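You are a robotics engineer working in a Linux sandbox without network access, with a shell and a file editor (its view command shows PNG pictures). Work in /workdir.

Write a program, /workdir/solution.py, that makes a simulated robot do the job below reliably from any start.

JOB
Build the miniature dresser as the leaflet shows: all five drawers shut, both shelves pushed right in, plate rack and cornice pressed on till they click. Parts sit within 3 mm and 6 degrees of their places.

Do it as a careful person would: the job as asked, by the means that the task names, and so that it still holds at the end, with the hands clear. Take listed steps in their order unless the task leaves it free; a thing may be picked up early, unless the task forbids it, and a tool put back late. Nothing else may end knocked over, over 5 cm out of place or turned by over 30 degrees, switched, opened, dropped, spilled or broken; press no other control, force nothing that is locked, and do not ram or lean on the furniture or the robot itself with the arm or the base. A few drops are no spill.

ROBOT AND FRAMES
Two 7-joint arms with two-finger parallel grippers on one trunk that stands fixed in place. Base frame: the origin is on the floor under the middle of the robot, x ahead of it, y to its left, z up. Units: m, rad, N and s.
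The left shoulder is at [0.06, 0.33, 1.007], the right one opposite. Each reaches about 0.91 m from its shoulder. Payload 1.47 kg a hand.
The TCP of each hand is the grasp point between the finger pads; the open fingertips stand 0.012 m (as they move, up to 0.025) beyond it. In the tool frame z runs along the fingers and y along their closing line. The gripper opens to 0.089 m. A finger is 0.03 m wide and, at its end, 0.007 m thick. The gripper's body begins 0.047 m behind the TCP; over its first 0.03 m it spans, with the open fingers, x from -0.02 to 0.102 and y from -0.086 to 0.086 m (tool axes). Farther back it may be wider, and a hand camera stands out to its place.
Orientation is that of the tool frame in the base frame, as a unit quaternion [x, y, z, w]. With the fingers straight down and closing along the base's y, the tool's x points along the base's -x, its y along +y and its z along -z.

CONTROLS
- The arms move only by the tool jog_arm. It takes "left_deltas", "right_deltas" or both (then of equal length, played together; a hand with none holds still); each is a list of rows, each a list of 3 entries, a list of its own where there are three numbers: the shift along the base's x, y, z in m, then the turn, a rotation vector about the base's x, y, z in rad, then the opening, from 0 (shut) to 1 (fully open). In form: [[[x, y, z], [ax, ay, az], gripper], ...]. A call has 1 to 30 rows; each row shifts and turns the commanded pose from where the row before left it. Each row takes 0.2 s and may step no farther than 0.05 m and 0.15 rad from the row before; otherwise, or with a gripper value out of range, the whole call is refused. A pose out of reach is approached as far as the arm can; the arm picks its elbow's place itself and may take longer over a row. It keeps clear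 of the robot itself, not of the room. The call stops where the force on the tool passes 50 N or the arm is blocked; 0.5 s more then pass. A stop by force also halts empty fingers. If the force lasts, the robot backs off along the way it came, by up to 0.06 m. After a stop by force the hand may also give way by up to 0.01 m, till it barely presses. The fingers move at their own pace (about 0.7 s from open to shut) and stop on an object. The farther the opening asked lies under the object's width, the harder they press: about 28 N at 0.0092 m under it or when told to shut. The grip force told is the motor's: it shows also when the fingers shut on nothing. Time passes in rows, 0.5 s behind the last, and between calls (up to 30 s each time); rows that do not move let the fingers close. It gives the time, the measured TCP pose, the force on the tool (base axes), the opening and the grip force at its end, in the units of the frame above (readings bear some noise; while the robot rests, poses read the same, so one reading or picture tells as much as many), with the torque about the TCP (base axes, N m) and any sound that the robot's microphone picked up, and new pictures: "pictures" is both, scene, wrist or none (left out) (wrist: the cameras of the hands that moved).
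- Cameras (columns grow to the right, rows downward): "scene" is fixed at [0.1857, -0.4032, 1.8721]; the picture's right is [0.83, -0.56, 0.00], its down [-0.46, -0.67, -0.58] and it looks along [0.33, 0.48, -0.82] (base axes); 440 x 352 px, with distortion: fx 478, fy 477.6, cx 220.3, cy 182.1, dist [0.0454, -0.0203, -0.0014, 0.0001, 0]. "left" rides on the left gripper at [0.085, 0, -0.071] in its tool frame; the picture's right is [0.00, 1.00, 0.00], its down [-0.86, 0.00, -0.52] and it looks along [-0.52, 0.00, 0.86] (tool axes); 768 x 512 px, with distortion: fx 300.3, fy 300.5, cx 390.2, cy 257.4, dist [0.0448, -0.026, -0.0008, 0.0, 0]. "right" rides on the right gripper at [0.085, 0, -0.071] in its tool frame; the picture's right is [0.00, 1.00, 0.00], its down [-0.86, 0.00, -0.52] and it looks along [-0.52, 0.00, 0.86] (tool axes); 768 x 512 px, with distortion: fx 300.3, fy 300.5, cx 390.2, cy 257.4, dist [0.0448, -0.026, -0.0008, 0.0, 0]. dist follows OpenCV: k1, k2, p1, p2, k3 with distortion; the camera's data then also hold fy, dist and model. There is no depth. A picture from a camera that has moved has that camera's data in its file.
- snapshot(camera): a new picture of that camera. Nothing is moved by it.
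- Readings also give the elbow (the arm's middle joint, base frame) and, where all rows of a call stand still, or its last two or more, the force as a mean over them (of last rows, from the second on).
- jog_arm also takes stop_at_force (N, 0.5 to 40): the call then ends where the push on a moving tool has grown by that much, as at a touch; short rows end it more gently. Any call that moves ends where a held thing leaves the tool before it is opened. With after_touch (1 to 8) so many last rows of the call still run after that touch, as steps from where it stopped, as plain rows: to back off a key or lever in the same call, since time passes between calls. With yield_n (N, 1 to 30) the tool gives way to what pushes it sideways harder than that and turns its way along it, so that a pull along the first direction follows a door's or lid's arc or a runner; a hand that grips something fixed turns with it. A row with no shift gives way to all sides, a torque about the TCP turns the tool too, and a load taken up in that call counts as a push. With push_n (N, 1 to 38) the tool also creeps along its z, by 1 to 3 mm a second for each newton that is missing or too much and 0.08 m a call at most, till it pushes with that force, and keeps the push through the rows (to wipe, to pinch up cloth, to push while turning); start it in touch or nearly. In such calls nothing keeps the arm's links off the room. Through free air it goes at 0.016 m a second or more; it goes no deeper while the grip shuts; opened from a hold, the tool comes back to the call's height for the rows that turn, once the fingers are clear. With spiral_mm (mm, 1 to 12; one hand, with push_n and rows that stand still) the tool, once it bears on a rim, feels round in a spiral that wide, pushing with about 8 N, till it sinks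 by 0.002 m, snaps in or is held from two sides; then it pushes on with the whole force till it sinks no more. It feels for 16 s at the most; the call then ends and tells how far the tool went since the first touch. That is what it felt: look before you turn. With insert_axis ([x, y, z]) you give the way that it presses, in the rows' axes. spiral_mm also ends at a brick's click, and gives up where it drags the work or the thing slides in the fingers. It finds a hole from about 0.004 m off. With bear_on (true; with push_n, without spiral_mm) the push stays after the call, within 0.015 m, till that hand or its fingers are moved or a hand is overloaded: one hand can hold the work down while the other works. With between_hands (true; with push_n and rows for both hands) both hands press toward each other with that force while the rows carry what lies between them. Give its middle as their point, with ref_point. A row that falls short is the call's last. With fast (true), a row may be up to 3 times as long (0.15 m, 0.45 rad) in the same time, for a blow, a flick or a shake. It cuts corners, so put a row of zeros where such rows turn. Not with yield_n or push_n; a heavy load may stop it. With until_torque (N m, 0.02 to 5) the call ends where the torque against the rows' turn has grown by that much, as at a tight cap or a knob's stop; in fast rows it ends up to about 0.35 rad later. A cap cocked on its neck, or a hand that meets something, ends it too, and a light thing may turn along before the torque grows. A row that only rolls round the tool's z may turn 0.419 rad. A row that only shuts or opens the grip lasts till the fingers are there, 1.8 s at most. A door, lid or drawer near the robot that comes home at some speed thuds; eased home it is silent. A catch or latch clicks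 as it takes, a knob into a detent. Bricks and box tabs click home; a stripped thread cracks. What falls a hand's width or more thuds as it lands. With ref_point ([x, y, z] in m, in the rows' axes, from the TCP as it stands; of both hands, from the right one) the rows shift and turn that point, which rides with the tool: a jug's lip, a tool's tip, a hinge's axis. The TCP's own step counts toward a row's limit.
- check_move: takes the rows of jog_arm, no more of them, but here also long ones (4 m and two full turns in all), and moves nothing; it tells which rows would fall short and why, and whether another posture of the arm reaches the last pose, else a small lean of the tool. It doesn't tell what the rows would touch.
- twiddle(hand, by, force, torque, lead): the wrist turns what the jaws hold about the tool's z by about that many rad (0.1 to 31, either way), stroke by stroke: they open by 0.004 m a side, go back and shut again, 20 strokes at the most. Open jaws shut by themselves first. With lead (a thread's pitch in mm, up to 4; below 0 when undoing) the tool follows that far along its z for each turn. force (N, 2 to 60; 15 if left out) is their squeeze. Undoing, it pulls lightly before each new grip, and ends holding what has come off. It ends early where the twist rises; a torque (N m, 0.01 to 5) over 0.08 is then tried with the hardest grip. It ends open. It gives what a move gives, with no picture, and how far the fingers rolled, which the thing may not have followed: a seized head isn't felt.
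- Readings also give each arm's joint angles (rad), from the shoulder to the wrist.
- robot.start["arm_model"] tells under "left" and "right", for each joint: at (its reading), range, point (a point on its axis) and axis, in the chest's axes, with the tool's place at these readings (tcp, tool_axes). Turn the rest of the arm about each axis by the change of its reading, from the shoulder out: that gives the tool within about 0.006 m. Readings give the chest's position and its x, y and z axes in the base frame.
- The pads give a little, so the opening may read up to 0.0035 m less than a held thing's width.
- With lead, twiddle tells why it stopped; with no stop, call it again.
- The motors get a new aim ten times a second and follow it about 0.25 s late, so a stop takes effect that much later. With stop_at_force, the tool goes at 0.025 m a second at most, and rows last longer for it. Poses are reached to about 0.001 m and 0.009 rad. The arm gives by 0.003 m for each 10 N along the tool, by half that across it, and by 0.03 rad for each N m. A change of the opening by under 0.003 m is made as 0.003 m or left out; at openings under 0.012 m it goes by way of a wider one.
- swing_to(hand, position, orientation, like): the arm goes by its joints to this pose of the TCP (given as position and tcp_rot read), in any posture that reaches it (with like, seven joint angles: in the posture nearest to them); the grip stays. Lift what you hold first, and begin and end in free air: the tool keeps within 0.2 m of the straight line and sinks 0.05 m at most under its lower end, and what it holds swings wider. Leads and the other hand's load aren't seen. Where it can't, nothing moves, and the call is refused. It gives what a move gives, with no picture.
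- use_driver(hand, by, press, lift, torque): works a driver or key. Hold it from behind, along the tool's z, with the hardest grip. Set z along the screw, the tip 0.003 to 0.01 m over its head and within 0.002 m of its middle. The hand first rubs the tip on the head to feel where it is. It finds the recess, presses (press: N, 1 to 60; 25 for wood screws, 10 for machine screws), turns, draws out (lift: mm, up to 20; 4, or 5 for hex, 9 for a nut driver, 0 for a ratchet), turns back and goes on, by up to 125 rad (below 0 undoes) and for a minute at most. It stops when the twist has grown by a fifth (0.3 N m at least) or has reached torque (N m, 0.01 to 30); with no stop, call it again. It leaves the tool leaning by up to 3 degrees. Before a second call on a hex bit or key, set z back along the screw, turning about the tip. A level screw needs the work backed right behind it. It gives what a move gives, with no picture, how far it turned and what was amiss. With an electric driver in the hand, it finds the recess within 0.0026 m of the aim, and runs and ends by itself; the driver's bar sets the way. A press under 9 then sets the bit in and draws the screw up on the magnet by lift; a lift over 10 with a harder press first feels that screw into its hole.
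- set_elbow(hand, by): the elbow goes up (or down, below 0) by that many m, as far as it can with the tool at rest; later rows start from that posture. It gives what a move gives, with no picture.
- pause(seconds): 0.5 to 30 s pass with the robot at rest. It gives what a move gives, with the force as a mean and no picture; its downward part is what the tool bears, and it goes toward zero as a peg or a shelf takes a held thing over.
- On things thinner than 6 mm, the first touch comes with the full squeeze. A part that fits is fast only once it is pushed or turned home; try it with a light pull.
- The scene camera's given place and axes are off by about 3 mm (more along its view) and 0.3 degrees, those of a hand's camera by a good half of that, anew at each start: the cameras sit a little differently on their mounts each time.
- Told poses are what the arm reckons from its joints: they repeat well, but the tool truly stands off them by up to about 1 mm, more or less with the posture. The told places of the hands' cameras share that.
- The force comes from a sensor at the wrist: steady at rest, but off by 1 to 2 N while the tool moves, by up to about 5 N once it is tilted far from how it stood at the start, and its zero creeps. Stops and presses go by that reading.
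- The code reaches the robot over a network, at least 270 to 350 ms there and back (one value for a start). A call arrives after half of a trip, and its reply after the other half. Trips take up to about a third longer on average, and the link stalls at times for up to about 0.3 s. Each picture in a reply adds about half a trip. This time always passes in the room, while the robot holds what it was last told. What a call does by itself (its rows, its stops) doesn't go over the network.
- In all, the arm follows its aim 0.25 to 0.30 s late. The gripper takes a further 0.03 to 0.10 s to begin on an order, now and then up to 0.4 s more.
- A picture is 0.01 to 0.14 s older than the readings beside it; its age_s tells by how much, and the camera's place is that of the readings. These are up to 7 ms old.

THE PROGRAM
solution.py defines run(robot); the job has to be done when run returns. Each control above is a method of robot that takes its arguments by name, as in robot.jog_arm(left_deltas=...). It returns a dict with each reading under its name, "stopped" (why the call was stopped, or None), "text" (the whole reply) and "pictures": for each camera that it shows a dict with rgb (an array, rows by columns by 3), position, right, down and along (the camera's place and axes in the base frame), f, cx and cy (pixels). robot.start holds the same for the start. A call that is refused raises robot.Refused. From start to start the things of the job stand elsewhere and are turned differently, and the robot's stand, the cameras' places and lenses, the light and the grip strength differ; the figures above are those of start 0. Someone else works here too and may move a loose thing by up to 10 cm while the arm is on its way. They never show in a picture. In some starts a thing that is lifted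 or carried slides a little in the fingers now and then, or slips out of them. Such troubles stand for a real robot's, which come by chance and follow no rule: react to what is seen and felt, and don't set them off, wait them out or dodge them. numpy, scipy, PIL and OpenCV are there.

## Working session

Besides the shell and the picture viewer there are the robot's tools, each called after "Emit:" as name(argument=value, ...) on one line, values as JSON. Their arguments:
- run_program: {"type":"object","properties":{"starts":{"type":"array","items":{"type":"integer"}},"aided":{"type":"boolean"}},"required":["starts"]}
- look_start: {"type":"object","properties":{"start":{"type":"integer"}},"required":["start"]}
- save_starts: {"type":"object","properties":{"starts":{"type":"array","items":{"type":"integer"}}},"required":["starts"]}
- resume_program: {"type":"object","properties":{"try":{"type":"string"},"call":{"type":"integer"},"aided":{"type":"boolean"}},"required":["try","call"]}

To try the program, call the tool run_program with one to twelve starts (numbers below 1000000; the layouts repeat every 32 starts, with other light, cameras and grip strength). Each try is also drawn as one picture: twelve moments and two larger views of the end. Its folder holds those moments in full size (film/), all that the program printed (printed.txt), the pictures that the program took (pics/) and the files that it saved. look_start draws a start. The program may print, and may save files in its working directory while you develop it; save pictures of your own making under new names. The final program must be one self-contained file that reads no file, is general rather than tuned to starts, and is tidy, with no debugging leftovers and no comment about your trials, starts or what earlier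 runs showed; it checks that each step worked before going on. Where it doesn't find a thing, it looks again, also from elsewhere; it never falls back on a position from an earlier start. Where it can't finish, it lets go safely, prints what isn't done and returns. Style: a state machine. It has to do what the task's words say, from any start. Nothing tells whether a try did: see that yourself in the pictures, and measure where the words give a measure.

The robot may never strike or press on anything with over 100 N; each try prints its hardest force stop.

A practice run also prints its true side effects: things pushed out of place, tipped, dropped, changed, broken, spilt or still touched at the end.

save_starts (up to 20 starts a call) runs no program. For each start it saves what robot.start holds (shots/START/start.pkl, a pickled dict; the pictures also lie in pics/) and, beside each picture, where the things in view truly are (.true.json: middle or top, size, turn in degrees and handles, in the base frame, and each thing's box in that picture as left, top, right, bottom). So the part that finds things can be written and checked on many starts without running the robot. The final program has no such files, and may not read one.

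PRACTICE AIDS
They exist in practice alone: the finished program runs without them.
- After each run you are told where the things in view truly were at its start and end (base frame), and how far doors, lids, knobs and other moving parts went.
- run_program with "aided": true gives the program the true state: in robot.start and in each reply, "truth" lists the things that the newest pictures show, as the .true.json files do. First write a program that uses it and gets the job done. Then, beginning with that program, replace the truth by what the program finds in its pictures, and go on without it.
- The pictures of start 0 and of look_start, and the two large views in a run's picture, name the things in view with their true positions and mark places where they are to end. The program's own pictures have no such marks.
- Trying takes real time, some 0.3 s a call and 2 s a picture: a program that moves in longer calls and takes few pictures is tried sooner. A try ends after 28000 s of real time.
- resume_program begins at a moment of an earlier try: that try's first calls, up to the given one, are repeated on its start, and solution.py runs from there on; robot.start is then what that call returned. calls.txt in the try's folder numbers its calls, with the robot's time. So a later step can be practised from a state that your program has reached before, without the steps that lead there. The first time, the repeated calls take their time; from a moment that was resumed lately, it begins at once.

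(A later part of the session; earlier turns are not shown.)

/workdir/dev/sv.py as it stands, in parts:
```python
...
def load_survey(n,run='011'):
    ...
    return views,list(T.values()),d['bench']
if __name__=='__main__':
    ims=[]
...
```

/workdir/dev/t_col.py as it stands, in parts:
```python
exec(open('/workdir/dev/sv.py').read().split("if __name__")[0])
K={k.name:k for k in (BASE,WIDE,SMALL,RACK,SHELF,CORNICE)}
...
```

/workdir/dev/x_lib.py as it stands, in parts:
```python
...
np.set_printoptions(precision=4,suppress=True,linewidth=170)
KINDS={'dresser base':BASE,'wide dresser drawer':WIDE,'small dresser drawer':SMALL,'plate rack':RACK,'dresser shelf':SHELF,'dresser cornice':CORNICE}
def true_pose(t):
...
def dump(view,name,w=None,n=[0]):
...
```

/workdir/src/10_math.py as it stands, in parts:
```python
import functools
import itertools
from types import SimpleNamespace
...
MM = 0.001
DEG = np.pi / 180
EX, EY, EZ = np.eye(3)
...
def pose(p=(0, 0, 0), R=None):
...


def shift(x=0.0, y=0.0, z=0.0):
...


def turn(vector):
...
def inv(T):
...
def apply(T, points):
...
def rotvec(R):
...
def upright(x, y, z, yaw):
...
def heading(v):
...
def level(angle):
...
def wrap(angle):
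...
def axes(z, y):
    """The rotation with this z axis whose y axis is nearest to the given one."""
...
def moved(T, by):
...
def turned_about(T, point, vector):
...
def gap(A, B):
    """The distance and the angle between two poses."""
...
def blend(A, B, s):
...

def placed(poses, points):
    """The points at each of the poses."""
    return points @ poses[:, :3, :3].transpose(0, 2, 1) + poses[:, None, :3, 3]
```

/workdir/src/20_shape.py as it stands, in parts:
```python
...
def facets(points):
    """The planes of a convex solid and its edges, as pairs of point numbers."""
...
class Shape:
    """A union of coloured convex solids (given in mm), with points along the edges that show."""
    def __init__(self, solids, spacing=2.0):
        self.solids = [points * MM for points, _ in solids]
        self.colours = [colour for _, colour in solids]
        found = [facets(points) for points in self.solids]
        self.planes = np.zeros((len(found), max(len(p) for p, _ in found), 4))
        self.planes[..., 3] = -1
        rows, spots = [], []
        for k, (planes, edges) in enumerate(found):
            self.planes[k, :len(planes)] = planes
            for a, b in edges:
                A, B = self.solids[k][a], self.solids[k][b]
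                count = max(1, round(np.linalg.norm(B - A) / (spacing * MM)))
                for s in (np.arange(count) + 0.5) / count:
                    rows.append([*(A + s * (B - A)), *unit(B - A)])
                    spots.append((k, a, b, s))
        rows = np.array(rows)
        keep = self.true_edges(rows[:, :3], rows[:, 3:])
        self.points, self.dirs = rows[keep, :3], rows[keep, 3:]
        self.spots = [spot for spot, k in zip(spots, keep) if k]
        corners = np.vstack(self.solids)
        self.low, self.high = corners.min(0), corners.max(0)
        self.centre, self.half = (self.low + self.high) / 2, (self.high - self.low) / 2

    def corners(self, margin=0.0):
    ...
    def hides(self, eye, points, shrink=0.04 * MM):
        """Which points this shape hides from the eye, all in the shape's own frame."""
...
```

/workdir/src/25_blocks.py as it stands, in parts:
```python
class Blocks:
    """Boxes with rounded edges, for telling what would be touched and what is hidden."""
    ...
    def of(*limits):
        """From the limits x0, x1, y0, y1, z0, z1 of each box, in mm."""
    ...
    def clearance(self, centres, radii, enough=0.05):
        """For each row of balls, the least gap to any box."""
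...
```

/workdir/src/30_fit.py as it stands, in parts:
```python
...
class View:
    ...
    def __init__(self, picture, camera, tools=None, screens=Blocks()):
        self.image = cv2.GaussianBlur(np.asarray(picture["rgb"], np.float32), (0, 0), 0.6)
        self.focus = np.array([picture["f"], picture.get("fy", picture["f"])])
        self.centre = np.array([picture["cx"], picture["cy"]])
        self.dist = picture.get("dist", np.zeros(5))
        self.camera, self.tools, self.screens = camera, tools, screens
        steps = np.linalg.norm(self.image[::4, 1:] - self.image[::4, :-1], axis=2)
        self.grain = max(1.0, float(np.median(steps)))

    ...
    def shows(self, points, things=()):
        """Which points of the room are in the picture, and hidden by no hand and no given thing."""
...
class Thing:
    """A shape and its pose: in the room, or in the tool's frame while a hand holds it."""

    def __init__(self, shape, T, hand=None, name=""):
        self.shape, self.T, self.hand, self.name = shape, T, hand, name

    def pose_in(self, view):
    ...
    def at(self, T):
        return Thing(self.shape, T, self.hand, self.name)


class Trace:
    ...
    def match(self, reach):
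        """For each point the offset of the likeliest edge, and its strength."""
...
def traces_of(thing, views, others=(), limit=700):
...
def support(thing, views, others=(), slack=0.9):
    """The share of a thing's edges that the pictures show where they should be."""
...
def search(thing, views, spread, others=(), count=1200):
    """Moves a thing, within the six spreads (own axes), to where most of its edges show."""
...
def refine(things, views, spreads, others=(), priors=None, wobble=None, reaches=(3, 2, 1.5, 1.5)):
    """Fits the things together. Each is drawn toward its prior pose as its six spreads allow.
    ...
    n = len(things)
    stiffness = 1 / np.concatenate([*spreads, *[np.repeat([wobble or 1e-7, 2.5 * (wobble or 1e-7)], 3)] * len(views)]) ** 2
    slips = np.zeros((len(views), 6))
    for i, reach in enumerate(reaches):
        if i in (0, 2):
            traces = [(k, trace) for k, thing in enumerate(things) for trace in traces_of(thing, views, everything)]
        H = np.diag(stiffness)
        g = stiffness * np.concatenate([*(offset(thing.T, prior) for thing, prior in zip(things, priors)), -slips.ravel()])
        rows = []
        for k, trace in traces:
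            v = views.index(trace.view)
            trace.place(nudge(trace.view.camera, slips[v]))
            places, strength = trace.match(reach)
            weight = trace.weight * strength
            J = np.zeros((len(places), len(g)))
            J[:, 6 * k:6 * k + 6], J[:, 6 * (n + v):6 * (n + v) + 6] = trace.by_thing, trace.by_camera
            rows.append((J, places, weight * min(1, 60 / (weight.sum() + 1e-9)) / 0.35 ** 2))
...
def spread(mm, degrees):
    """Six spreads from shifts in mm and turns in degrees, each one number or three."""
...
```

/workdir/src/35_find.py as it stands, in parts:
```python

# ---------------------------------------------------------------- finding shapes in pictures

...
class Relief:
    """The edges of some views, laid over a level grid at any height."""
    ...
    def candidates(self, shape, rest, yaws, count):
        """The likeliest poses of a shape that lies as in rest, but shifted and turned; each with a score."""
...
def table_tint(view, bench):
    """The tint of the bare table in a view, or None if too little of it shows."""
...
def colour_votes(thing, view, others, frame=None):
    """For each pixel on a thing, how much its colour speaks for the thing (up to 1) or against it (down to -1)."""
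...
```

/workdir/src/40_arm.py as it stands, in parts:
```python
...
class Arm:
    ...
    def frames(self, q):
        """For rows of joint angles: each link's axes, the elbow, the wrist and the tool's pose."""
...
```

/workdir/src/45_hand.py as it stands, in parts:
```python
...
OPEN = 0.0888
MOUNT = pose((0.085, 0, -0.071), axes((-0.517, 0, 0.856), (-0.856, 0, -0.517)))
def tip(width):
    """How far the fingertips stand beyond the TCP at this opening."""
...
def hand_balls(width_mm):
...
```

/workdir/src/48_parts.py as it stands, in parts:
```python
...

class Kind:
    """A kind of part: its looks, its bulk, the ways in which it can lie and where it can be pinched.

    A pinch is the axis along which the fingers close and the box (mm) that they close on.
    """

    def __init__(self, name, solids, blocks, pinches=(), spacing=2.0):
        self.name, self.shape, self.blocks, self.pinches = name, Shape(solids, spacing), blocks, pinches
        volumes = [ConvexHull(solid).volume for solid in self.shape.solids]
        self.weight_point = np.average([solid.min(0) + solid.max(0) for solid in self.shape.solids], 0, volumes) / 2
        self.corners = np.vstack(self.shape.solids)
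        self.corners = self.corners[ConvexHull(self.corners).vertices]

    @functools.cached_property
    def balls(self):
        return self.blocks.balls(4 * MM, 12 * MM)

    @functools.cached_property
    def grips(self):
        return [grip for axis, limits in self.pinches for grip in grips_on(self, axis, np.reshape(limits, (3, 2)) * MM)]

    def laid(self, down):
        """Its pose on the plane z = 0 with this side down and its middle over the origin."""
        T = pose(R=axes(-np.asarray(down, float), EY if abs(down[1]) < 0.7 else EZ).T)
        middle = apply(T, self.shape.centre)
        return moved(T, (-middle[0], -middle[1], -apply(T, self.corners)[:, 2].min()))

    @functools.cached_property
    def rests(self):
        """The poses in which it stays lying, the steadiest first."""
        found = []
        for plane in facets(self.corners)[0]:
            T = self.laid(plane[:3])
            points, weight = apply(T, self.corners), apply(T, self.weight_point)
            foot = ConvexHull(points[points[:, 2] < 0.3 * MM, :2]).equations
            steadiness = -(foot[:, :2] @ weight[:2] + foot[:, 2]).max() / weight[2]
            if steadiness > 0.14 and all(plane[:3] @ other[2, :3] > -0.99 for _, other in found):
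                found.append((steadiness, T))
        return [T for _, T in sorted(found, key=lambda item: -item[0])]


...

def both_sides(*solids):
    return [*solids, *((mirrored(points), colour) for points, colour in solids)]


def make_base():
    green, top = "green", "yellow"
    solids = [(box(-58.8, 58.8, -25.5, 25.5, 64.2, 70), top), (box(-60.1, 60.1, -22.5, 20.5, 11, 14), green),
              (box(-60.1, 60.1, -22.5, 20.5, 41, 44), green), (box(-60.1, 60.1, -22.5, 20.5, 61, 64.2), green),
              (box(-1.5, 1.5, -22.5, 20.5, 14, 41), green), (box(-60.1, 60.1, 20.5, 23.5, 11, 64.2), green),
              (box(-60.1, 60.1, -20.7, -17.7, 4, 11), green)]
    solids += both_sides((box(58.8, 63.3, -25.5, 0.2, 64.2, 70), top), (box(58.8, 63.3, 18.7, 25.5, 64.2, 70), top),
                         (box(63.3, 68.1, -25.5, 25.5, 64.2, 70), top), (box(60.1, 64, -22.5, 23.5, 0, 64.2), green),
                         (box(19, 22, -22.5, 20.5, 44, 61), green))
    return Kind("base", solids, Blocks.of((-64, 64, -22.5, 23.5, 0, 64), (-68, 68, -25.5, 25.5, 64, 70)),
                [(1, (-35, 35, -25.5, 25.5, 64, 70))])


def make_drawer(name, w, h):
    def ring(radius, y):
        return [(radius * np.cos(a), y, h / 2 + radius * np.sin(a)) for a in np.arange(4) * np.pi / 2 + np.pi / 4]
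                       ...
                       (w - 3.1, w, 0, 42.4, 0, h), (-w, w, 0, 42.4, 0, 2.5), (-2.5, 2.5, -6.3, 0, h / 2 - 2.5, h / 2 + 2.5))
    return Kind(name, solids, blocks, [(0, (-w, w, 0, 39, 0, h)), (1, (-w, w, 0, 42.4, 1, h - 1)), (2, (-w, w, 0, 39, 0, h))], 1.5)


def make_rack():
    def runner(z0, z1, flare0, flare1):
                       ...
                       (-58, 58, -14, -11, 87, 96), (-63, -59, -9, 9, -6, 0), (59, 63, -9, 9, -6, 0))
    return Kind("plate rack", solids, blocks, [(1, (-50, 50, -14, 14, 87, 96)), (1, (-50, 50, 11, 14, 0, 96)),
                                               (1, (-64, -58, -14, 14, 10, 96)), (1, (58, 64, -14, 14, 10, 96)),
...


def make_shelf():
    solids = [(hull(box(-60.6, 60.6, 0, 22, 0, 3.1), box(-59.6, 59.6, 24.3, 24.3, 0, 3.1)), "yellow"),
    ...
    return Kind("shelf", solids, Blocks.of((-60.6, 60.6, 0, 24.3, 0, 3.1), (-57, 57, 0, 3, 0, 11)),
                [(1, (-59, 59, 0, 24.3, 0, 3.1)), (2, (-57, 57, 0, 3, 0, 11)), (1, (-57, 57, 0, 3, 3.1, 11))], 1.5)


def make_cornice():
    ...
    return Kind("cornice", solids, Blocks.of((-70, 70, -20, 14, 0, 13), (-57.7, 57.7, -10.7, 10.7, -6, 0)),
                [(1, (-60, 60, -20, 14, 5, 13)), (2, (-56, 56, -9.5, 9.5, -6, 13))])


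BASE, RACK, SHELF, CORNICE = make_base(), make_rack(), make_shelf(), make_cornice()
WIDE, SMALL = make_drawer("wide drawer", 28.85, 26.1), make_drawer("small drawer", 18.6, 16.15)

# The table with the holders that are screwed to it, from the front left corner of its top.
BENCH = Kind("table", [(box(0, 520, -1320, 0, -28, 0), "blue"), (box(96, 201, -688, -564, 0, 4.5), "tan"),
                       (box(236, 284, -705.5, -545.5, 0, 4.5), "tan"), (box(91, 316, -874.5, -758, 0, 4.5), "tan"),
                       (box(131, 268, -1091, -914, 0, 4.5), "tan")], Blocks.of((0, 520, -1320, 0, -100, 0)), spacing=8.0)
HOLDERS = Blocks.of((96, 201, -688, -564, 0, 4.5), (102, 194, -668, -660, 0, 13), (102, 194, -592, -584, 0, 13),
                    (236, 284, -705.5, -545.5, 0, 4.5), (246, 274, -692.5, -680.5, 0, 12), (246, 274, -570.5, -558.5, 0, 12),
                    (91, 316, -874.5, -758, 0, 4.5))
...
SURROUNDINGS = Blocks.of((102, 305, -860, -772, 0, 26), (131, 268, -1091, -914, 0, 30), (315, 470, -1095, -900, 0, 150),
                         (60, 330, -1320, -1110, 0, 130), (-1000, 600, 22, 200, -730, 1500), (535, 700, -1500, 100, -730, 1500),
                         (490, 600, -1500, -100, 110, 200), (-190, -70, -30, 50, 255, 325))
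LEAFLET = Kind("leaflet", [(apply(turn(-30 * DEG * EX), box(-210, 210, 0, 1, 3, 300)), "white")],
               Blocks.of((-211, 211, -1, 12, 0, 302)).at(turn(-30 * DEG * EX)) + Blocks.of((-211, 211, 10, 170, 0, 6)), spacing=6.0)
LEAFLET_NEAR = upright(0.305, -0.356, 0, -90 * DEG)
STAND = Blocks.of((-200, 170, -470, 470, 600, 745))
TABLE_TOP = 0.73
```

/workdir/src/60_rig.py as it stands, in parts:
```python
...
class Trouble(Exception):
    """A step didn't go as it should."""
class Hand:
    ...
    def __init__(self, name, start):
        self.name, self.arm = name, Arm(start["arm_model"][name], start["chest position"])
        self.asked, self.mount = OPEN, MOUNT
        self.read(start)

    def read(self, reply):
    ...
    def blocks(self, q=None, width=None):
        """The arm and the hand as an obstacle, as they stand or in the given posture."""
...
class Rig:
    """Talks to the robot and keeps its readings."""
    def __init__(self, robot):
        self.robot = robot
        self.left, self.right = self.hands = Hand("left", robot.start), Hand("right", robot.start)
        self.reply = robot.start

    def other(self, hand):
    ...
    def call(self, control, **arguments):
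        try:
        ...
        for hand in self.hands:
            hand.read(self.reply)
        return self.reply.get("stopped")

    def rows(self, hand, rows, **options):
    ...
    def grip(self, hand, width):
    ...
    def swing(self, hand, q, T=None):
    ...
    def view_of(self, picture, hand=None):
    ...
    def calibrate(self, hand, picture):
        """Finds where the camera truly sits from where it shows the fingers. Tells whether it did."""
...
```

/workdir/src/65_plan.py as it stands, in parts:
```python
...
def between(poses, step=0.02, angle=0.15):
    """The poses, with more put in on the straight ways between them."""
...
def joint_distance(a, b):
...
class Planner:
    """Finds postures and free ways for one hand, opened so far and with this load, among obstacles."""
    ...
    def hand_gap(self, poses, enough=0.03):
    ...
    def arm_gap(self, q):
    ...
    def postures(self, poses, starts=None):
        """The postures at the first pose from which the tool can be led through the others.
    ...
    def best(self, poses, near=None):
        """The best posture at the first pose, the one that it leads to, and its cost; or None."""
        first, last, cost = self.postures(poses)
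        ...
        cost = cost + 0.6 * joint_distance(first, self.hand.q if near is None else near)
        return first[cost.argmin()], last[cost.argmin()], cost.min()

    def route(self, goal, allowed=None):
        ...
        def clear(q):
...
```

```bash
cd /workdir; cp -r src /tmp/src_old; python3 - <<'E'
import re
def sub(f,a,b,n=1):
    s=open(f).read(); assert a in s,(f,a); open(f,'w').write(s.replace(a,b,n))
sub('src/10_math.py','import functools\n','import copy\nimport functools\n')
sub('src/10_math.py','''D)])




def placed''','''D)])


def placed''')
f='src/20_shape.py'
sub(f,"rows, spots = [], []","rows = []")
sub(f,"                    spots.append((k, a, b, s))\n","")
sub(f,'''        self.spots = [spot for spot, k in zip(spots, keep) if k]
        corners = np.vstack(self.solids)
        self.low, self.high = corners.min(0), corners.max(0)
        self.centre, self.half = (self.low + self.high) / 2, (self.high - self.low) / 2
''','''        self.measure()

    def measure(self):
        corners = np.vstack(self.solids)
        self.low, self.high = corners.min(0), corners.max(0)
        self.centre, self.half = (self.low + self.high) / 2, (self.high - self.low) / 2

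    def joined(self, other, by):
        """This shape together with another one that is shifted by a vector."""
        both, planes = copy.copy(self), other.planes.copy()
        planes[..., 3] -= planes[..., :3] @ by
        both.solids, both.colours = self.solids + [solid + by for solid in other.solids], self.colours + other.colours
        both.points, both.dirs = np.vstack([self.points, other.points + by]), np.vstack([self.dirs, other.dirs])
        both.planes = np.vstack([self.planes, planes])
        both.measure()
        return both
''')
sub(f,"self.planes = np.zeros((len(found), max(len(p) for p, _ in found), 4))","self.planes = np.zeros((len(found), 10, 4))")
s=open(f).read().rstrip()+"\n"; open(f,'w').write("\n\n"+s.lstrip())
for f in ('src/25_blocks.py','src/30_fit.py','src/40_arm.py','src/45_hand.py','src/35_find.py','src/48_parts.py','src/60_rig.py','src/65_plan.py','src/70_work.py'):
    s=open(f).read().strip(); open(f,'w').write("\n\n"+s+"\n")
sub('src/30_fit.py','''    def __init__(self, shape, T, hand=None, name=""):
        self.shape, self.T, self.hand, self.name = shape, T, hand, name
''','''    def __init__(self, shape, T):
        self.shape, self.T, self.hand = shape, T, None
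''')
sub('src/30_fit.py','''        return Thing(self.shape, T, self.hand, self.name)
''','''        other = copy.copy(self)
        other.T = T
        return other
''')
sub('src/30_fit.py',"self.camera, self.tools, self.screens = camera, tools, screens","self.camera, self.tools, self.screens, self.table = camera, tools, screens, None")
s=open('src/30_fit.py').read()
s+='''

def lying(thing, mm, degrees):
    """A thing's six spreads, from shifts and turns that are given in the room's axes."""
    shares = np.abs(thing.T[:3, :3].T)
    return spread(shares @ np.broadcast_to(mm, 3), shares @ np.broadcast_to(degrees, 3))
'''
open('src/30_fit.py','w').write(s)
s=open('src/35_find.py').read()
s+='''

def rating(thing, views, others):
    """How well edges and colours agree with a thing: about 1 where it is there, under 0.7 where it isn't."""
    votes = np.concatenate([colour_votes(thing, view, others) for view in views])
    return support(thing, views, others, 1.2) + 0.3 * votes.sum() / (np.abs(votes).sum() + 5)


def facing_votes(thing, twin, view, others):
    """How much more a view speaks for a thing as it is than for the same thing turned by twin."""
    def votes(one, frame):
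        total = 0.5 * colour_votes(one, view, others, frame).sum()
        for trace in traces_of(one, [view], others, 9999):
            places, strength = trace.match(2)
            total += (trace.weight * (strength * np.exp(-0.5 * (places / 1.2) ** 2) - 0.55)).sum()
        return total

    margins = []
    for T in (thing.T, thing.T @ twin):
        one = thing.at(T)
        refine([one], [view], [spread(1, 1)], others, reaches=(2, 1.5))
        margins.append(votes(one, one.pose_in(view)) - votes(one.at(one.T @ twin), one.pose_in(view)))
    return (margins[0] - margins[1]) / 2
'''
open('src/35_find.py','w').write(s)

f='src/48_parts.py'
s=open(f).read()
a=s.index('class Kind:'); b=s.index('def both_sides')
s=s[:a]+'''class Kind:
    """A kind of part: its looks, its bulk, the ways in which it can lie and where it can be pinched.

    A pinch is the axis along which the fingers close, the box (mm) that they close on, and a cost.
    Turned end for end about its middle (mm), a part looks nearly the same.
    """

    def __init__(self, name, solids, blocks, pinches=(), middle=(0, 0, 0), spacing=2.0):
        self.name, self.shape, self.blocks, self.pinches = name, Shape(solids, spacing), blocks, list(pinches)
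        self.middle, self.bulk = np.array(middle) * MM, Blocks([(pose(self.shape.centre), self.shape.half, 0.0)])
        volumes = [ConvexHull(solid).volume for solid in self.shape.solids]
        self.weight_point = np.average([solid.min(0) + solid.max(0) for solid in self.shape.solids], 0, volumes) / 2

    def joined(self, other, seat):
        """This kind with a part of another kind fixed to it."""
        both = copy.copy(self)
        both.shape, both.blocks = self.shape.joined(other.shape, seat[:3, 3]), self.blocks + other.blocks.at(seat)
        both.bulk = self.bulk + other.bulk.at(seat)
        for cached in ("corners", "balls", "grips", "rests"):
            vars(both).pop(cached, None)
        return both

    @functools.cached_property
    def corners(self):
        points = np.vstack(self.shape.solids)
        return points[ConvexHull(points).vertices]

    @functools.cached_property
    def balls(self):
        return self.blocks.balls(4 * MM, 12 * MM)

    @functools.cached_property
    def grips(self):
        return [grip for axis, limits, cost in self.pinches for grip in grips_on(self, axis, np.reshape(limits, (3, 2)) * MM, cost)]

    def laid(self, down):
        """Its pose on the plane z = 0 with this side down and its middle over the origin."""
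        T = pose(R=axes(-np.asarray(down, float), EY if abs(down[1]) < 0.7 else EZ).T)
        middle = apply(T, self.shape.centre)
        return moved(T, (-middle[0], -middle[1], -apply(T, self.corners)[:, 2].min()))

    @functools.cached_property
    def rests(self):
        """The poses in which it stays lying, the upright one first."""
        found = [self.laid(-EZ)]
        for plane in facets(self.corners)[0]:
            T = self.laid(plane[:3])
            points, weight = apply(T, self.corners), apply(T, self.weight_point)
            foot = ConvexHull(points[points[:, 2] < 0.3 * MM, :2]).equations
            steady = -(foot[:, :2] @ weight[:2] + foot[:, 2]).max() > 0.14 * weight[2]
            if steady and all(plane[:3] @ other[2, :3] > -0.99 for other in found):
                found.append(T)
        return found


def grips_on(kind, axis, limits, cost):
    """The tool poses, in a part's frame, in which the pads get enough of a pinch and the hand clears the part.

    Grips with the same slant differ only in where they take hold.
    """
    closing, (u, v) = np.eye(3)[axis], [i for i in range(3) if i != axis]
    sizes, middle = np.ptp(limits, axis=1), limits.mean(1)
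    width, most = sizes[axis], min(sizes[u], 0.028) * min(sizes[v], 0.028)
    spots = np.tile(middle, (24 * 24, 1))
    spots[:, [u, v]] += (np.array(list(itertools.product(np.arange(24), repeat=2))) - 11.5) / 24 * sizes[[u, v]]
    grips = []
    for angle in np.arange(24) * 15 * DEG:
        R = axes(np.cos(angle) * np.eye(3)[u] + np.sin(angle) * np.eye(3)[v], closing)
        local = (spots - middle) @ R
        span = np.abs(local[:, 0]).max() + 8 * MM
        for side in np.linspace(-span, span, 2 * int(np.ceil(span / min(0.012, span / 5))) + 1):
            under = np.abs(local[:, 0] - side) < 0.014
            for depth in local[under, 2].min() + np.array([6, 9, 12, 16, 21, 27]) * MM if under.any() else ():
                held = under & (local[:, 2] < depth - 1 * MM) & (local[:, 2] > depth - 0.037)
                share = min(1, held.mean() * sizes[u] * sizes[v] / most)
                if share > 0.18:
                    lever = np.linalg.norm((spots[held].mean(0) - kind.weight_point)[[u, v]])
                    for flip in (0, np.pi):
                        T = pose(middle + R @ (side, 0, depth - tip(width)), R) @ turn(EZ * flip)
                        grips.append(SimpleNamespace(T=T, width=width, slant=(axis, round(width / MM), angle, flip),
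                                                     cost=cost + 2.5 * (1 - share) ** 2 + 20 * lever))
    poses = np.array([grip.T for grip in grips])
    centres, radii = (np.concatenate(pair) for pair in zip(*(hand_balls(round(width / MM + more)) for more in (4, 10))))
    free = np.min([kind.blocks.clearance(placed(poses @ shift(z=-back), centres), radii, 0.004) for back in (0, 0.02)], 0)
    return [grip for grip, room in zip(grips, free) if room > 1.2 * MM]


'''+s[b:]
s=s.replace("[(1, (-35, 35, -25.5, 25.5, 64, 70))])","[(1, (-35, 35, -25.5, 25.5, 64, 70), 0), (2, (-50, 50, -17, 23, 11, 70), 2)], (0, 0, 35))")
s=s.replace("return Kind(name, solids, blocks, [(0, (-w, w, 0, 39, 0, h)), (1, (-w, w, 0, 42.4, 1, h - 1)), (2, (-w, w, 0, 39, 0, h))], 1.5)",
"""pinches = [(0, (-w, w, 0, 39, 0, h), 0), (1, (-w, w, 0, 42.4, 1, h - 1), 0.5), (2, (-w, w, 0, 39, 0, h), 1)]
    return Kind(name, solids, blocks, pinches, (0, 21.2, h / 2), 1.5)""")
a=s.index('    return Kind("plate rack"'); b=s.index('def make_shelf')
s=s[:a]+'''    pinches = [(1, (-50, 50, -14, 14, 87, 96), 0), (1, (-50, 50, 11, 14, 0, 96), 0.5),
               (1, (-64, -58, -14, 14, 10, 96), 1), (1, (58, 64, -14, 14, 10, 96), 1),
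               (0, (-64, -58, -14, 11, 10, 80), 1), (0, (58, 64, -14, 11, 10, 80), 1)]
    return Kind("plate rack", solids, blocks, pinches, (0, 0, 48))


'''+s[b:]
s=s.replace("[(1, (-59, 59, 0, 24.3, 0, 3.1)), (2, (-57, 57, 0, 3, 0, 11)), (1, (-57, 57, 0, 3, 3.1, 11))], 1.5)",
"[(1, (-59, 59, 0, 24.3, 0, 3.1), 0), (2, (-57, 57, 0, 3, 0, 11), 0), (1, (-57, 57, 0, 3, 3.1, 11), 0)],\n                (0, 12.15, 1.5), 1.5)")
s=s.replace("[(1, (-60, 60, -20, 14, 5, 13)), (2, (-56, 56, -9.5, 9.5, -6, 13))])","[(1, (-60, 60, -20, 14, 5, 13), 0), (2, (-56, 56, -9.5, 9.5, -6, 13), 0.5)], (0, -3, 9))")
s=s.replace('''
# The table with the holders''','''KIT = {BASE: 1, RACK: 1, CORNICE: 1, SHELF: 2, WIDE: 2, SMALL: 3}


class Slot:
    """A part's place on the base, and the way along which it goes there; further out than free (mm) it is loose."""

    def __init__(self, name, kind, place, way, free):
        self.name, self.kind, self.seat, self.way, self.free = name, kind, pose(np.array(place) * MM), way, free * MM
        self.pressed = way[2] < 0

    def out(self, distance):
        return moved(self.seat, -distance * self.way)


# In the order of the leaflet.
SLOTS = [Slot("left wide drawer", WIDE, (-30.75, -22.3, 14.4), EY, 42.4), Slot("right wide drawer", WIDE, (30.75, -22.3, 14.4), EY, 42.4),
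         Slot("left small drawer", SMALL, (-41, -22.3, 44.4), EY, 42.4), Slot("middle small drawer", SMALL, (0, -22.3, 44.4), EY, 42.4),
         Slot("right small drawer", SMALL, (41, -22.3, 44.4), EY, 42.4), Slot("plate rack", RACK, (0, 9.5, 70), -EZ, 6),
         Slot("lower shelf", SHELF, (0, -3.8, 100.4), EY, 25), Slot("upper shelf", SHELF, (0, -3.8, 128.4), EY, 25),
         Slot("cornice", CORNICE, (0, 9.5, 166), -EZ, 6)]

# The table with the holders''')
open(f,'w').write(s)
E
cat > src/70_work.py <<'E'


# ---------------------------------------------------------------- moving about

class Part(Thing):
    """A part as it is believed to lie. Facing sums up the votes against its being the other way round."""

    def __init__(self, kind, T):
        super().__init__(kind.shape, T)
        self.kind = self.plain = kind
        self.facing, self.pinched = 0.0, 0.0
        self.twin = turned_about(np.eye(4), kind.middle, np.eye(3)[np.abs(T[2, :3]).argmax()] * np.pi)


class Mover:
    """Knows where things are and moves the hands among them."""

    def __init__(self, robot):
        self.rig = Rig(robot)
        self.hands = self.rig.hands
        self.parts, self.parking, self.gone = [], {}, []
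        self.bench = self.leaflet = None
        self.fixtures = self.room = self.unknown = Blocks()

    def furnish(self, bench, leaflet):
        self.bench, self.leaflet = Part(BENCH, bench), Part(LEAFLET, leaflet)
        self.fixtures = (HOLDERS + SURROUNDINGS).at(bench) + LEAFLET.blocks.at(leaflet, 3 * MM)
        self.room = STAND + BENCH.blocks.at(bench) + self.fixtures
        for hand, side in zip(self.hands, (1, -1)):
            if hand not in self.parking:
                planner = Planner(hand, self.room, OPEN)
                spots = [pose((0.36, y * side, 1.12), axes(-EZ, level(yaw * DEG))) for y in (0.3, 0.25) for yaw in range(0, 360, 45)]
                self.parking[hand] = min(filter(None, (planner.best([T]) for T in spots)), key=lambda way: way.cost).first

    def holder(self, part):
        return next((hand for hand in self.hands if hand.name == part.hand), None)

    def load(self, hand):
        return next((part for part in self.parts if part.hand == hand.name), None)

    def where(self, part):
        return self.holder(part).T @ part.T if part.hand else part.T

    def lose(self, part):
        """Forgets a part, but keeps in mind where to look for it first."""
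        self.gone.append(apply(self.where(part), part.shape.centre))
        self.parts.remove(part)

    def blocks_of(self, skip=()):
        return sum((part.kind.blocks.at(self.where(part)) for part in self.parts if part not in skip), Blocks())

    def planner(self, hand, width=None, skip=(), mate=None, loaded=True):
        """A planner for this hand. The other arm counts as the given blocks, else as parked unless it holds something."""
        other, load = self.rig.other(hand), self.load(hand)
        if mate is None:
            mate = other.blocks() if self.load(other) not in (None, *skip) else other.blocks(self.parking[other], OPEN)
        obstacles = self.room + self.unknown + self.blocks_of([load, *skip]) + mate
        return Planner(hand, obstacles, hand.width if width is None else width, load if loaded else None)

    def over_table(self, points, inset):
        spot = apply(inv(self.bench.T), points)
        return ((spot > BENCH.shape.low + inset) & (spot < BENCH.shape.high - inset))[..., :2].all(-1)

    def check(self, hand, stopped=None):
        """Raises a trouble if the hand has lost its load or was stopped."""
        load = self.load(hand)
        if load and hand.width < max(0.35 * load.pinched, load.pinched - 12 * MM):
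            self.lose(load)
            raise Trouble(f"the {load.kind.name} has slipped out of the {hand.name} hand")
        if stopped:
            raise Trouble(f"the {hand.name} arm was stopped ({stopped[:100]})")

    def jog(self, hand, poses, pace=0.015, **options):
        self.check(hand, self.rig.jog(hand, poses, pace, **options))

    def touch(self, hand, T, force, pace=0.002):
        """Moves slowly toward a pose until the force has grown by so much. Tells whether it has."""
        stopped = self.rig.jog(hand, [T], pace, stop_at_force=force)
        self.check(hand)
        return bool(stopped)

    def make_way(self, hand, way):
        """Parks the other arm if it is empty and too near a way of this one."""
        mate = self.rig.other(hand)
        beside = Planner(hand, mate.blocks(), hand.width, self.load(hand))
        ahead = np.linspace(way.first, way.last, 4)
        if min(beside.arm_gap(ahead).min() + 0.01, beside.hand_gap(hand.arm.frames(ahead)[3]).min()) < 0.015:
            self.park(mate)

    def park(self, hand):
        if not self.load(hand) and joint_distance(hand.q, self.parking[hand]) > 0.3:
            planner = self.planner(hand, mate=self.rig.other(hand).blocks())
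            self.swing_along(hand, planner.route(self.parking[hand]))

    def swing_along(self, hand, route, T=None):
        if route is None:
            raise Trouble(f"the {hand.name} arm has no free way")
        for q in route:
            self.check(hand, self.rig.swing(hand, q, T if q is route[-1] else None))

    def glide(self, hand, tools):
        """Takes the hand to the first of the tool poses in straight moves, as low as it can. Tells whether it did."""
        planner = self.planner(hand, mate=self.rig.other(hand).blocks())
        start, end = hand.T, tools[0]
        margin = min(0.012, planner.hand_gap([start, end]).min() - 1 * MM)
        other_way = turn(EZ * np.pi) if np.abs(rotvec(end @ inv(start))[2]) > 1.5 else None
        for rise, detour in itertools.product((0.0, 0.025, 0.05, 0.09, 0.14), (False, True)):
            if detour and other_way is None:
                continue
            top = max(start[2, 3], end[2, 3]) + rise
            A, B = (moved(T, EZ * (top - T[2, 3])) for T in (start, end))
            half = blend(A, B, 0.5)
            path = [A, pose(half[:3, 3], (other_way @ half)[:3, :3]) if detour else half, B, end]
            if planner.hand_gap(between([start, *path], 0.008, 0.06)).min() > margin and planner.follows([start, *path, *tools], 1.5):
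                self.jog(hand, path, 0.025)
                return planner.follows([hand.T, *tools])
        return False

    def travel(self, hand, way):
        """Brings the hand to where a way begins. What it holds stays low and over the table if it can."""
        mate, load = self.rig.other(hand), self.load(hand)
        self.make_way(hand, way)
        if (load or joint_distance(hand.q, way.first) < 0.35) and self.glide(hand, way.tools):
            return

        def kept_safe(tools):
            spot = placed(tools, apply(load.T, [load.shape.centre]))[:, 0]
            return self.over_table(spot, 0.03) & (spot[:, 2] < TABLE_TOP + 0.3)
        route = self.planner(hand, mate=mate.blocks()).route(way.first, load and kept_safe)
        if route is None:
            self.park(mate)
            planner = self.planner(hand, mate=mate.blocks())
            route = (load and planner.route(way.first, kept_safe)) or planner.route(way.first)
        self.swing_along(hand, route, way.tools[0])

    def vantage(self, hand, points, sights, skip):
        """The best way to a look at the points, or None. A sight is a heading, a downward slope, a distance and a cost."""
        planner, middle = self.planner(hand, OPEN), np.mean(points, 0)
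        screens = self.blocks_of(skip) + LEAFLET.blocks.at(self.leaflet.T)
        options = []
        for azimuth, slope, distance, cost in sights:
            ray = level(azimuth) * np.cos(slope) - EZ * np.sin(slope)
            eye = middle - ray * distance
            hidden = screens.hides(eye, points - 2 * MM * ray).mean()
            for roll in (0, 45, -45, 90, -90, 135, -135, 180):
                camera = pose(eye, axes(ray, level(azimuth) + EZ)) @ turn(EZ * roll * DEG) @ turn(-EX * 6 * DEG)
                options.append((cost + 8 * hidden + abs(roll) / 200, camera @ inv(hand.mount)))
        options.sort(key=lambda option: option[0])
        room = planner.hand_gap([T for _, T in options])
        best = None
        for cost, T in [option for option, free in zip(options, room) if free > 0.02][:80]:
            if best and cost + 0.6 > best.cost:
                break
            way = planner.best([T])
            if way and (not best or cost + 0.4 * way.cost < best.cost):
                best, best.cost = way, cost + 0.4 * way.cost
        return best
E
python3 - <<'E'
def sub(f,a,b,n=1):
    s=open(f).read(); assert a in s,(f,a); open(f,'w').write(s.replace(a,b,n))
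f='/workdir/src/65_plan.py'
sub(f,'''        """The best posture at the first pose, the one that it leads to, and its cost; or None."""''','''        """The best way through tool poses, with its first and last posture and its cost; or None."""''')
sub(f,'''        return first[cost.argmin()], last[cost.argmin()], cost.min()
''','''        return SimpleNamespace(hand=self.hand, tools=poses, first=first[cost.argmin()], last=last[cost.argmin()], cost=cost.min())

    def follows(self, poses, strain=np.inf):
        """Whether the arm gets through the tool poses from the posture that it has."""
        return bool((self.postures(poses, self.hand.q)[2] < strain).any())
''')
f='/workdir/src/60_rig.py'
sub(f,"        self.reply = robot.start\n","        self.reply, self.clicks = robot.start, 0\n")
sub(f,'''            hand.read(self.reply)
''','''            hand.read(self.reply)
        self.clicks += "click" in self.reply["text"]
''')
sub(f,"self.asked, self.mount = OPEN, MOUNT","self.asked, self.mount, self.tints = OPEN, MOUNT, []")
E
cat > src/75_see.py <<'E'


# ---------------------------------------------------------------- looking

SEEN, SURE = 0.72, 0.95
DECIDED = 120
# Where a survey looks, on the table from its front left corner, and with which heading in degrees.
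SURVEY = [(0.16, -0.13, 25), (0.12, -0.27, -45), (0.14, -0.4, 30), (0.13, -0.57, -45),
          (0.13, -0.5, 55), (0.3, -0.64, 10), (0.14, -0.74, 20)]
WORK_AREA = np.array([(0, -0.98, 0), (0.5, 0, 0)])


def sights(azimuth, slope, distance, leeway=40):
    """Ways to look at something, costing more the further they are from the given one (degrees and m)."""
    return [((azimuth + aside) * DEG, (slope + steeper) * DEG, distance * longer, abs(aside) / 30 + abs(steeper) / 15 + 4 * (longer - 1))
            for aside in range(-leeway, leeway + 1, 20) for steeper in (-10, 0, 10, 20) for longer in (1, 1.15, 1.35)]


def lays(kind):
    """How a part may lie, in stages from the usual to the odd; each with a rating that makes the stage needless."""
    def tilted(rest, angle, azimuth):
        T = turn(level(azimuth * DEG) * angle * DEG) @ rest
        return moved(T, -EZ * apply(T, kind.corners)[:, 2].min())

    def raised(rests, *heights):
        return [moved(rest, EZ * (TABLE_TOP + height * MM)) for rest in rests for height in heights]
    yield np.inf, raised(kind.rests[:1], *{SHELF: (0, 13), RACK: (0, 6)}.get(kind, (0,)))
    yield SURE, raised(kind.rests[1:], 0, 4)
    yield SEEN + 0.06, raised(kind.rests[:1], 4, 9, 13, 20, 26, 70) + raised(kind.rests[1:], 9, 13, 70)
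    for angle in (20, 10, 30):
        yield SEEN + 0.06, raised([tilted(rest, angle, azimuth) for rest in kind.rests for azimuth in range(0, 360, 45)], 2)


class Observer(Mover):
    """Finds the table and the parts, and keeps track of them."""

    def __init__(self, robot):
        super().__init__(robot)
        self.filled, self.ghosts = [], []

    @property
    def dresser(self):
        return next((part for part in self.parts if part.plain is BASE), None)

    def assembled(self, slots):
        return functools.reduce(lambda kind, slot: kind.joined(slot.kind, slot.seat), slots, BASE)

    def set_filled(self, slots):
        """Takes the parts of these slots as belonging to the base from now on."""
        self.filled, self.dresser.kind = list(slots), self.assembled(slots)
        self.dresser.shape = self.dresser.kind.shape

    def missing(self, kind):
        return KIT[kind] - sum(part.plain is kind for part in self.parts) - sum(slot.kind is kind for slot in self.filled)

    def others(self, part):
        return [other for other in self.parts if other is not part]

    def snap(self, hand):
        view = self.rig.snap(hand)
        found = table_tint(view, self.bench.T)
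        hand.tints += [] if found is None else [found]
        view.table = np.median(hand.tints or [(-0.3, 0.06)], 0)
        return view

    def look(self, points, ways, skip=()):
        """A picture of the points by the best placed empty hand, or None if none gets there."""
        found = [self.vantage(hand, np.array(points), ways, skip) for hand in self.hands if not self.load(hand)]
        if not any(found):
            return None
        way = min(filter(None, found), key=lambda way: way.cost)
        self.travel(way.hand, way)
        if way.hand.asked < OPEN:
            self.rig.grip(way.hand, OPEN)
        return self.snap(way.hand)

    def find_table(self, pictures):
        """Finds the table in one picture of each camera. Tells whether it did."""
        if not all([self.rig.calibrate(hand, pictures[hand.name]) for hand in self.hands]):
            return False
        views = [self.rig.view_of(pictures[hand.name], hand) for hand in self.hands] + [self.rig.view_of(pictures["scene"])]
        relief = Relief(views, (0.55, -0.3), (0.95, 0.1), 0.72, 4 * MM)
        score, T = relief.candidates(BENCH.shape, moved(BENCH.rests[0], EZ * (TABLE_TOP - 0.028)), np.arange(-6, 7) * 0.5 * DEG, 1)[0]
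        bench = Thing(BENCH.shape, T)
        refine([bench], views, [spread((5, 5, 1), (0, 0, 0.4))], wobble=2 * MM, reaches=(5, 4, 3, 2))
        if score > 0.4:
            self.furnish(bench.T, bench.T @ LEAFLET_NEAR)
        return score > 0.4

    def survey(self, aside):
        """Looks over the whole work area, with all headings turned aside by so many degrees."""
        self.unknown = Blocks.of((0, 450, -950, 0, 0, 115 if self.missing(RACK) else 72)).at(self.bench.T)
        self.unknown += LEAFLET.blocks.at(self.leaflet.T, 0.03)
        try:
            views = [self.look(apply(self.bench.T, [(x, y, 0.01)]), sights(azimuth + aside, 60, 0.29)) for x, y, azimuth in SURVEY]
        finally:
            self.unknown = Blocks()
        views = list(filter(None, views))
        if len(views) < 3:
            raise Trouble("the table can't be looked over")
        refine([self.bench], views, [spread((5, 5, 0.5), (0, 0, 0.4))], self.parts, wobble=1 * MM, reaches=(8, 5, 3, 2))
        search(self.leaflet, views, spread((45, 35, 0), (0, 0, 7)), self.parts, 6000)
        refine([self.leaflet], views, [spread((5, 5, 0), (0, 0, 1))], self.parts, wobble=1 * MM)
        self.furnish(self.bench.T, self.leaflet.T)
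        for view in views:
            self.notice(view)
        self.find(views, *apply(self.bench.T, WORK_AREA))

    def look_around(self, spot):
        """Looks for missing parts near where one was last."""
        spot = np.append(spot[:2], TABLE_TOP)
        self.unknown = Blocks([(pose(spot), (0.17, 0.17, 0.06), 0.0)])
        try:
            views = list(filter(None, [self.look([spot], sights(azimuth, 60, 0.27)) for azimuth in (40, -40)]))
        finally:
            self.unknown = Blocks()
        if views:
            self.find(views, spot - 0.17, spot + 0.17, 3)

    def nearest(self, part, views, count=4):
        points = apply(part.T, part.shape.corners())
        merits = [view.shows(points).mean() ** 2 / np.linalg.norm(view.camera[:3, 3] - points.mean(0)) for view in views]
        return [views[i] for i in np.argsort(merits)[::-1][:count] if merits[i] > 0]

    def clashes(self, part, others):
        """Whether a part would lie in another, in a fixture, off the table or where a closer look found nothing."""
        inside = apply(part.T, part.kind.balls[0])
        taken = sum((other.kind.bulk.at(self.where(other)) for other in others), self.fixtures)
        return ((taken.distance(inside).min(1) < -0.5 * MM).mean() > 0.2 or not self.over_table(inside.mean(0), 0)
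                or any(kind is part.plain and np.less(gap(T, part.T), (4 * MM, 6 * DEG)).all() for kind, T in self.ghosts))

    def find(self, views, low, high, stages=None):
        """Adds the missing parts that the views show between two corners."""
        relief, judged = Relief(views, low, high, 0.09), {kind: [] for kind in KIT}
        kinds = {kind: self.assembled(self.filled) if kind is BASE else kind for kind in KIT}
        for stage in list(zip(*(lays(kind) for kind in kinds.values())))[:stages]:
            for plain, (enough, rests) in zip(KIT, stage):
                best = self.best_apart(judged)
                own = [score for score, part in best if part.plain is plain]
                if len(own) < self.missing(plain) or min(own, default=np.inf) < enough:
                    sure = [part for score, part in best if score > SURE or part.shape.half[0] > kinds[plain].shape.half[0]]
                    judged[plain] += self.judge(relief, plain, kinds[plain], rests, self.parts + sure)
        found = [part for _, part in self.best_apart(judged)]
        self.parts += found
        for part in found:
            near = self.nearest(part, views)
            self.weigh_facing(part, near)
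            refine([part], near, [lying(part, 1, 1)], self.others(part), wobble=0.7 * MM)
            self.settle(part)
        self.gone.clear()

    def judge(self, relief, plain, kind, rests, known):
        """Fits the likeliest places of a kind of part, and rates each."""
        yaws = np.arange(0, 360, 3 if kind.shape.half[0] > 0.04 else 6) * DEG
        places = sorted((item for rest in rests for item in relief.candidates(kind.shape, rest, yaws, 8)), key=lambda item: -item[0])
        parts = (Part(kind, T) for score, T in places if score > 0.35)
        judged = []
        for part in itertools.islice((part for part in parts if not self.clashes(part, known)), self.missing(plain) + 4):
            part.plain, near = plain, self.nearest(part, relief.views)
            if near:
                search(part, near, lying(part, 3, (5, 5, 3)), known, 600)
                pair = [part, part.at(part.T @ part.twin)]
                for one in pair:
                    refine([one], near, [lying(one, (3, 3, 2), (2, 2, 3))], known, wobble=0.7 * MM)
                judged.append(max(((rating(one, near, known), one) for one in pair), key=lambda item: item[0]))
        return judged

    def best_apart(self, judged):
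        """The best rated of the judged parts that can all be there together."""
        chosen = []
        for score, part in sorted(itertools.chain(*judged.values()), key=lambda item: -item[0]):
            wanted = sum(other.plain is part.plain for _, other in chosen) < self.missing(part.plain)
            if score > SEEN and wanted and not self.clashes(part, self.parts + [other for _, other in chosen]):
                chosen.append((score, part))
        return chosen

    def settle(self, part):
        """Levels a part that lies nearly as it would on the bare table."""
        rest = max(part.kind.rests, key=lambda rest: rest[2, :3] @ part.T[2, :3])
        flat = upright(*apply(part.T, part.shape.centre)[:2], self.bench.T[2, 3], heading((part.T @ inv(rest))[:, 0])) @ rest
        if np.abs(apply(flat, part.kind.corners) - apply(part.T, part.kind.corners))[:, 2].max() < 2.5 * MM:
            part.T = flat

    def weigh_facing(self, part, views):
        """Counts the views' votes on which way round a part is. Tells whether it had to be turned."""
        if part.facing < 3 * DECIDED:
            part.facing += sum(facing_votes(part, part.twin, view, self.others(part)) for view in views)
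        wrong = part.facing < 0
        if wrong:
            part.T, part.facing = part.T @ part.twin, -part.facing
        return wrong

    def track(self, part, view, reaches):
        """Fits a known part to a view, searching ever wider. Tells whether it is there."""
        others, best = self.others(part), (SEEN - 0.05, None)
        for mm, degrees in reaches:
            trial = part.at(part.T)
            reach = spread(mm, degrees) if part.hand else lying(part, mm, degrees)
            search(trial, [view], reach, others, 1200 if np.max(mm) < 5 else 4000)
            refine([trial], [view], [reach / 1.5], others)
            score = rating(trial, [view], others)
            best = (score, trial.T) if score > best[0] + 0.02 else best
            if best[0] > SURE:
                break
        if best[1] is not None:
            part.T = best[1]
        return best[1] is not None

    def track_lying(self, part, view):
        self.settle(part)
        return self.track(part, view, [((3, 3, 1.5), (1, 1, 3)), ((12, 12, 2), (2, 2, 10))])

    def track_held(self, part, view):
        return self.track(part, view, [(2, 2), (6, 8), (12, 20)])

    def notice(self, view, skip=()):
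        """Forgets the lying parts that a view should show and doesn't."""
        for part in [part for part in self.parts if not part.hand and part not in skip]:
            votes = colour_votes(part, view, self.parts)
            if len(votes) > 300 and view.shows(apply(part.T, part.shape.corners())).mean() > 0.7 and votes.mean() < -0.45:
                self.lose(part)
E
cat > dev/t_find.py <<'E'
exec(open('/workdir/dev/sv.py').read().split("if __name__")[0])
KN={'dresser base':BASE,'wide dresser drawer':WIDE,'small dresser drawer':SMALL,'plate rack':RACK,'dresser shelf':SHELF,'dresser cornice':CORNICE}
class Fake:
    def __init__(s,n): s.start=pickle.load(open(f'/workdir/shots/{int(n)%32}/start.pkl','rb'))
for n in sys.argv[1:]:
    views,truth,bT=load_survey(n); r=Fake(n); w=Observer(r); t=time.time(); ok=w.find_table(r.start['pictures']); e=gap(w.bench.T,bT)
    tints=[table_tint(v,bT) for v in views]
    for i,v in enumerate(views): v.table=np.median([x for x in (tints[:4] if i<4 else tints[4:]) if x is not None],0)
    refine([w.bench], views, [spread((5, 5, 0.5), (0, 0, 0.4))], wobble=1 * MM, reaches=(8, 5, 3, 2))
    search(w.leaflet, views, spread((45, 35, 0), (0, 0, 7)), (), 6000); refine([w.leaflet], views, [spread((5, 5, 0), (0, 0, 1))], wobble=1 * MM)
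    w.furnish(w.bench.T,w.leaflet.T); w.find(views,*apply(w.bench.T,WORK_AREA)); o=[]
    for p in sorted(w.parts,key=lambda p:p.kind.name):
        tt=[x for x in truth if KN.get(x['name']) is p.kind]; c=apply(p.T,p.shape.centre); x=min(tt,key=lambda x:np.linalg.norm(c-x['centre']))
        o.append('%s %.1f,%.0f r%.2f f%d'%(p.kind.name[:2],np.linalg.norm(c-x['centre'])*1000,wrap(heading(p.T[:,0])-x['yaw']*DEG)/DEG,rating(p,w.nearest(p,views),w.others(p)),p.facing))
    print(n,ok,'%.0fs'%(time.time()-t),len(w.parts),' | '.join(o),flush=True)
    pickle.dump(dict(bench=w.bench.T,leaflet=w.leaflet.T,parts=[(p.kind.name,p.T) for p in w.parts]),open(f'/workdir/dev/found_{n}.pkl','wb'))
E
(python3 dev/t_find.py 1 4 5 11 13 > /tmp/a.txt 2>&1 &  python3 dev/t_find.py 23 28 30 31 3 > /tmp/b.txt 2>&1; wait); cat /tmp/a.txt /tmp/b.txt
```

```text
1 True 134s 10 ba 1.0,0 r0.94 f425 | co 1.9,-0 r0.91 f212 | pl 0.8,1 r0.84 f4 | sh 1.0,0 r0.85 f2614 | sh 1.4,0 r0.83 f2580 | sm 1.3,-1 r0.92 f97 | sm 1.2,-1 r0.99 f59 | sm 1.0,180 r0.79 f23 | wi 1.3,-1 r0.96 f116 | wi 1.7,-0 r0.92 f172
4 True 205s 9 ba 1.1,0 r1.05 f419 | co 0.9,-0 r1.01 f181 | sh 1.3,0 r1.10 f2259 | sh 1.1,0 r1.08 f3384 | sm 1.4,0 r1.12 f23 | sm 1.7,1 r1.05 f93 | sm 0.8,-1 r1.11 f60 | wi 1.4,-0 r1.08 f81 | wi 5.9,180 r1.01 f4
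5 True 59s 10 ba 1.3,-0 r1.04 f425 | co 2.1,1 r1.07 f72 | pl 1.3,0 r0.94 f416 | sh 1.6,0 r1.17 f2038 | sh 1.0,0 r1.13 f2675 | sm 1.1,0 r1.05 f48 | sm 0.8,0 r1.03 f0 | sm 1.3,0 r1.01 f22 | wi 5.4,-179 r1.03 f20 | wi 1.6,0 r1.05 f1
11 True 68s 10 ba 1.3,0 r1.02 f187 | co 1.3,-179 r1.06 f63 | pl 0.4,-0 r0.86 f303 | sh 0.3,1 r1.11 f2616 | sh 0.8,0 r0.94 f2047 | sm 1.5,-0 r1.07 f37 | sm 1.0,-0 r1.05 f68 | sm 1.4,0 r1.05 f21 | wi 1.1,-0 r1.07 f167 | wi 1.1,0 r1.05 f24
13 True 42s 10 ba 0.6,-0 r1.11 f182 | co 1.0,-0 r1.15 f106 | pl 0.6,-0 r1.00 f131 | sh 1.1,-0 r1.14 f1812 | sh 0.7,0 r1.12 f2396 | sm 0.3,-1 r1.09 f68 | sm 0.8,-1 r1.15 f14 | sm 1.0,-0 r1.12 f54 | wi 0.5,-0 r1.15 f84 | wi 1.2,-0 r1.15 f31
23 True 72s 10 ba 0.7,0 r1.08 f357 | co 1.4,-0 r1.15 f186 | pl 0.7,-0 r1.07 f177 | sh 0.8,0 r1.09 f1698 | sh 1.0,0 r1.13 f2703 | sm 1.0,0 r1.14 f54 | sm 0.9,-0 r1.14 f4 | sm 1.1,-0 r1.08 f50 | wi 1.3,-0 r1.11 f94 | wi 1.6,0 r1.12 f106
28 True 240s 10 ba 0.2,0 r1.05 f181 | co 0.6,-0 r0.71 f89 | pl 0.8,0 r1.02 f273 | sh 1.8,-0 r1.02 f857 | sh 0.5,0 r1.00 f1740 | sm 0.8,0 r1.13 f44 | sm 0.1,-1 r1.08 f40 | sm 0.4,0 r1.02 f32 | wi 0.4,0 r1.01 f158 | wi 6.3,180 r1.03 f0
30 True 53s 10 ba 0.7,-0 r1.01 f318 | co 0.9,-0 r1.03 f70 | pl 0.9,0 r0.97 f4086 | sh 1.4,0 r1.12 f3043 | sh 1.4,0 r1.06 f1731 | sm 0.8,0 r1.16 f58 | sm 0.6,-1 r1.12 f23 | sm 0.8,0 r1.10 f11 | wi 0.9,0 r1.13 f64 | wi 6.7,180 r1.08 f14
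31 True 60s 10 ba 0.9,-0 r1.00 f185 | co 1.0,0 r0.98 f68 | pl 1.2,-0 r1.00 f488 | sh 1.2,-0 r1.03 f1968 | sh 1.4,-0 r0.95 f1533 | sm 0.6,-1 r1.10 f64 | sm 0.4,-0 r1.04 f76 | sm 1.2,0 r1.02 f54 | wi 0.5,0 r1.17 f67 | wi 0.6,-0 r1.16 f33
3 True 59s 10 ba 0.5,-1 r1.04 f214 | co 1.0,0 r1.06 f14 | pl 1.0,-0 r0.84 f3499 | sh 0.4,0 r1.01 f1818 | sh 0.9,-0 r1.00 f2326 | sm 1.3,-0 r1.08 f30 | sm 5.9,-180 r1.04 f15 | sm 1.0,-1 r1.04 f9 | wi 1.1,0 r1.11 f107 | wi 0.8,0 r1.06 f14
```

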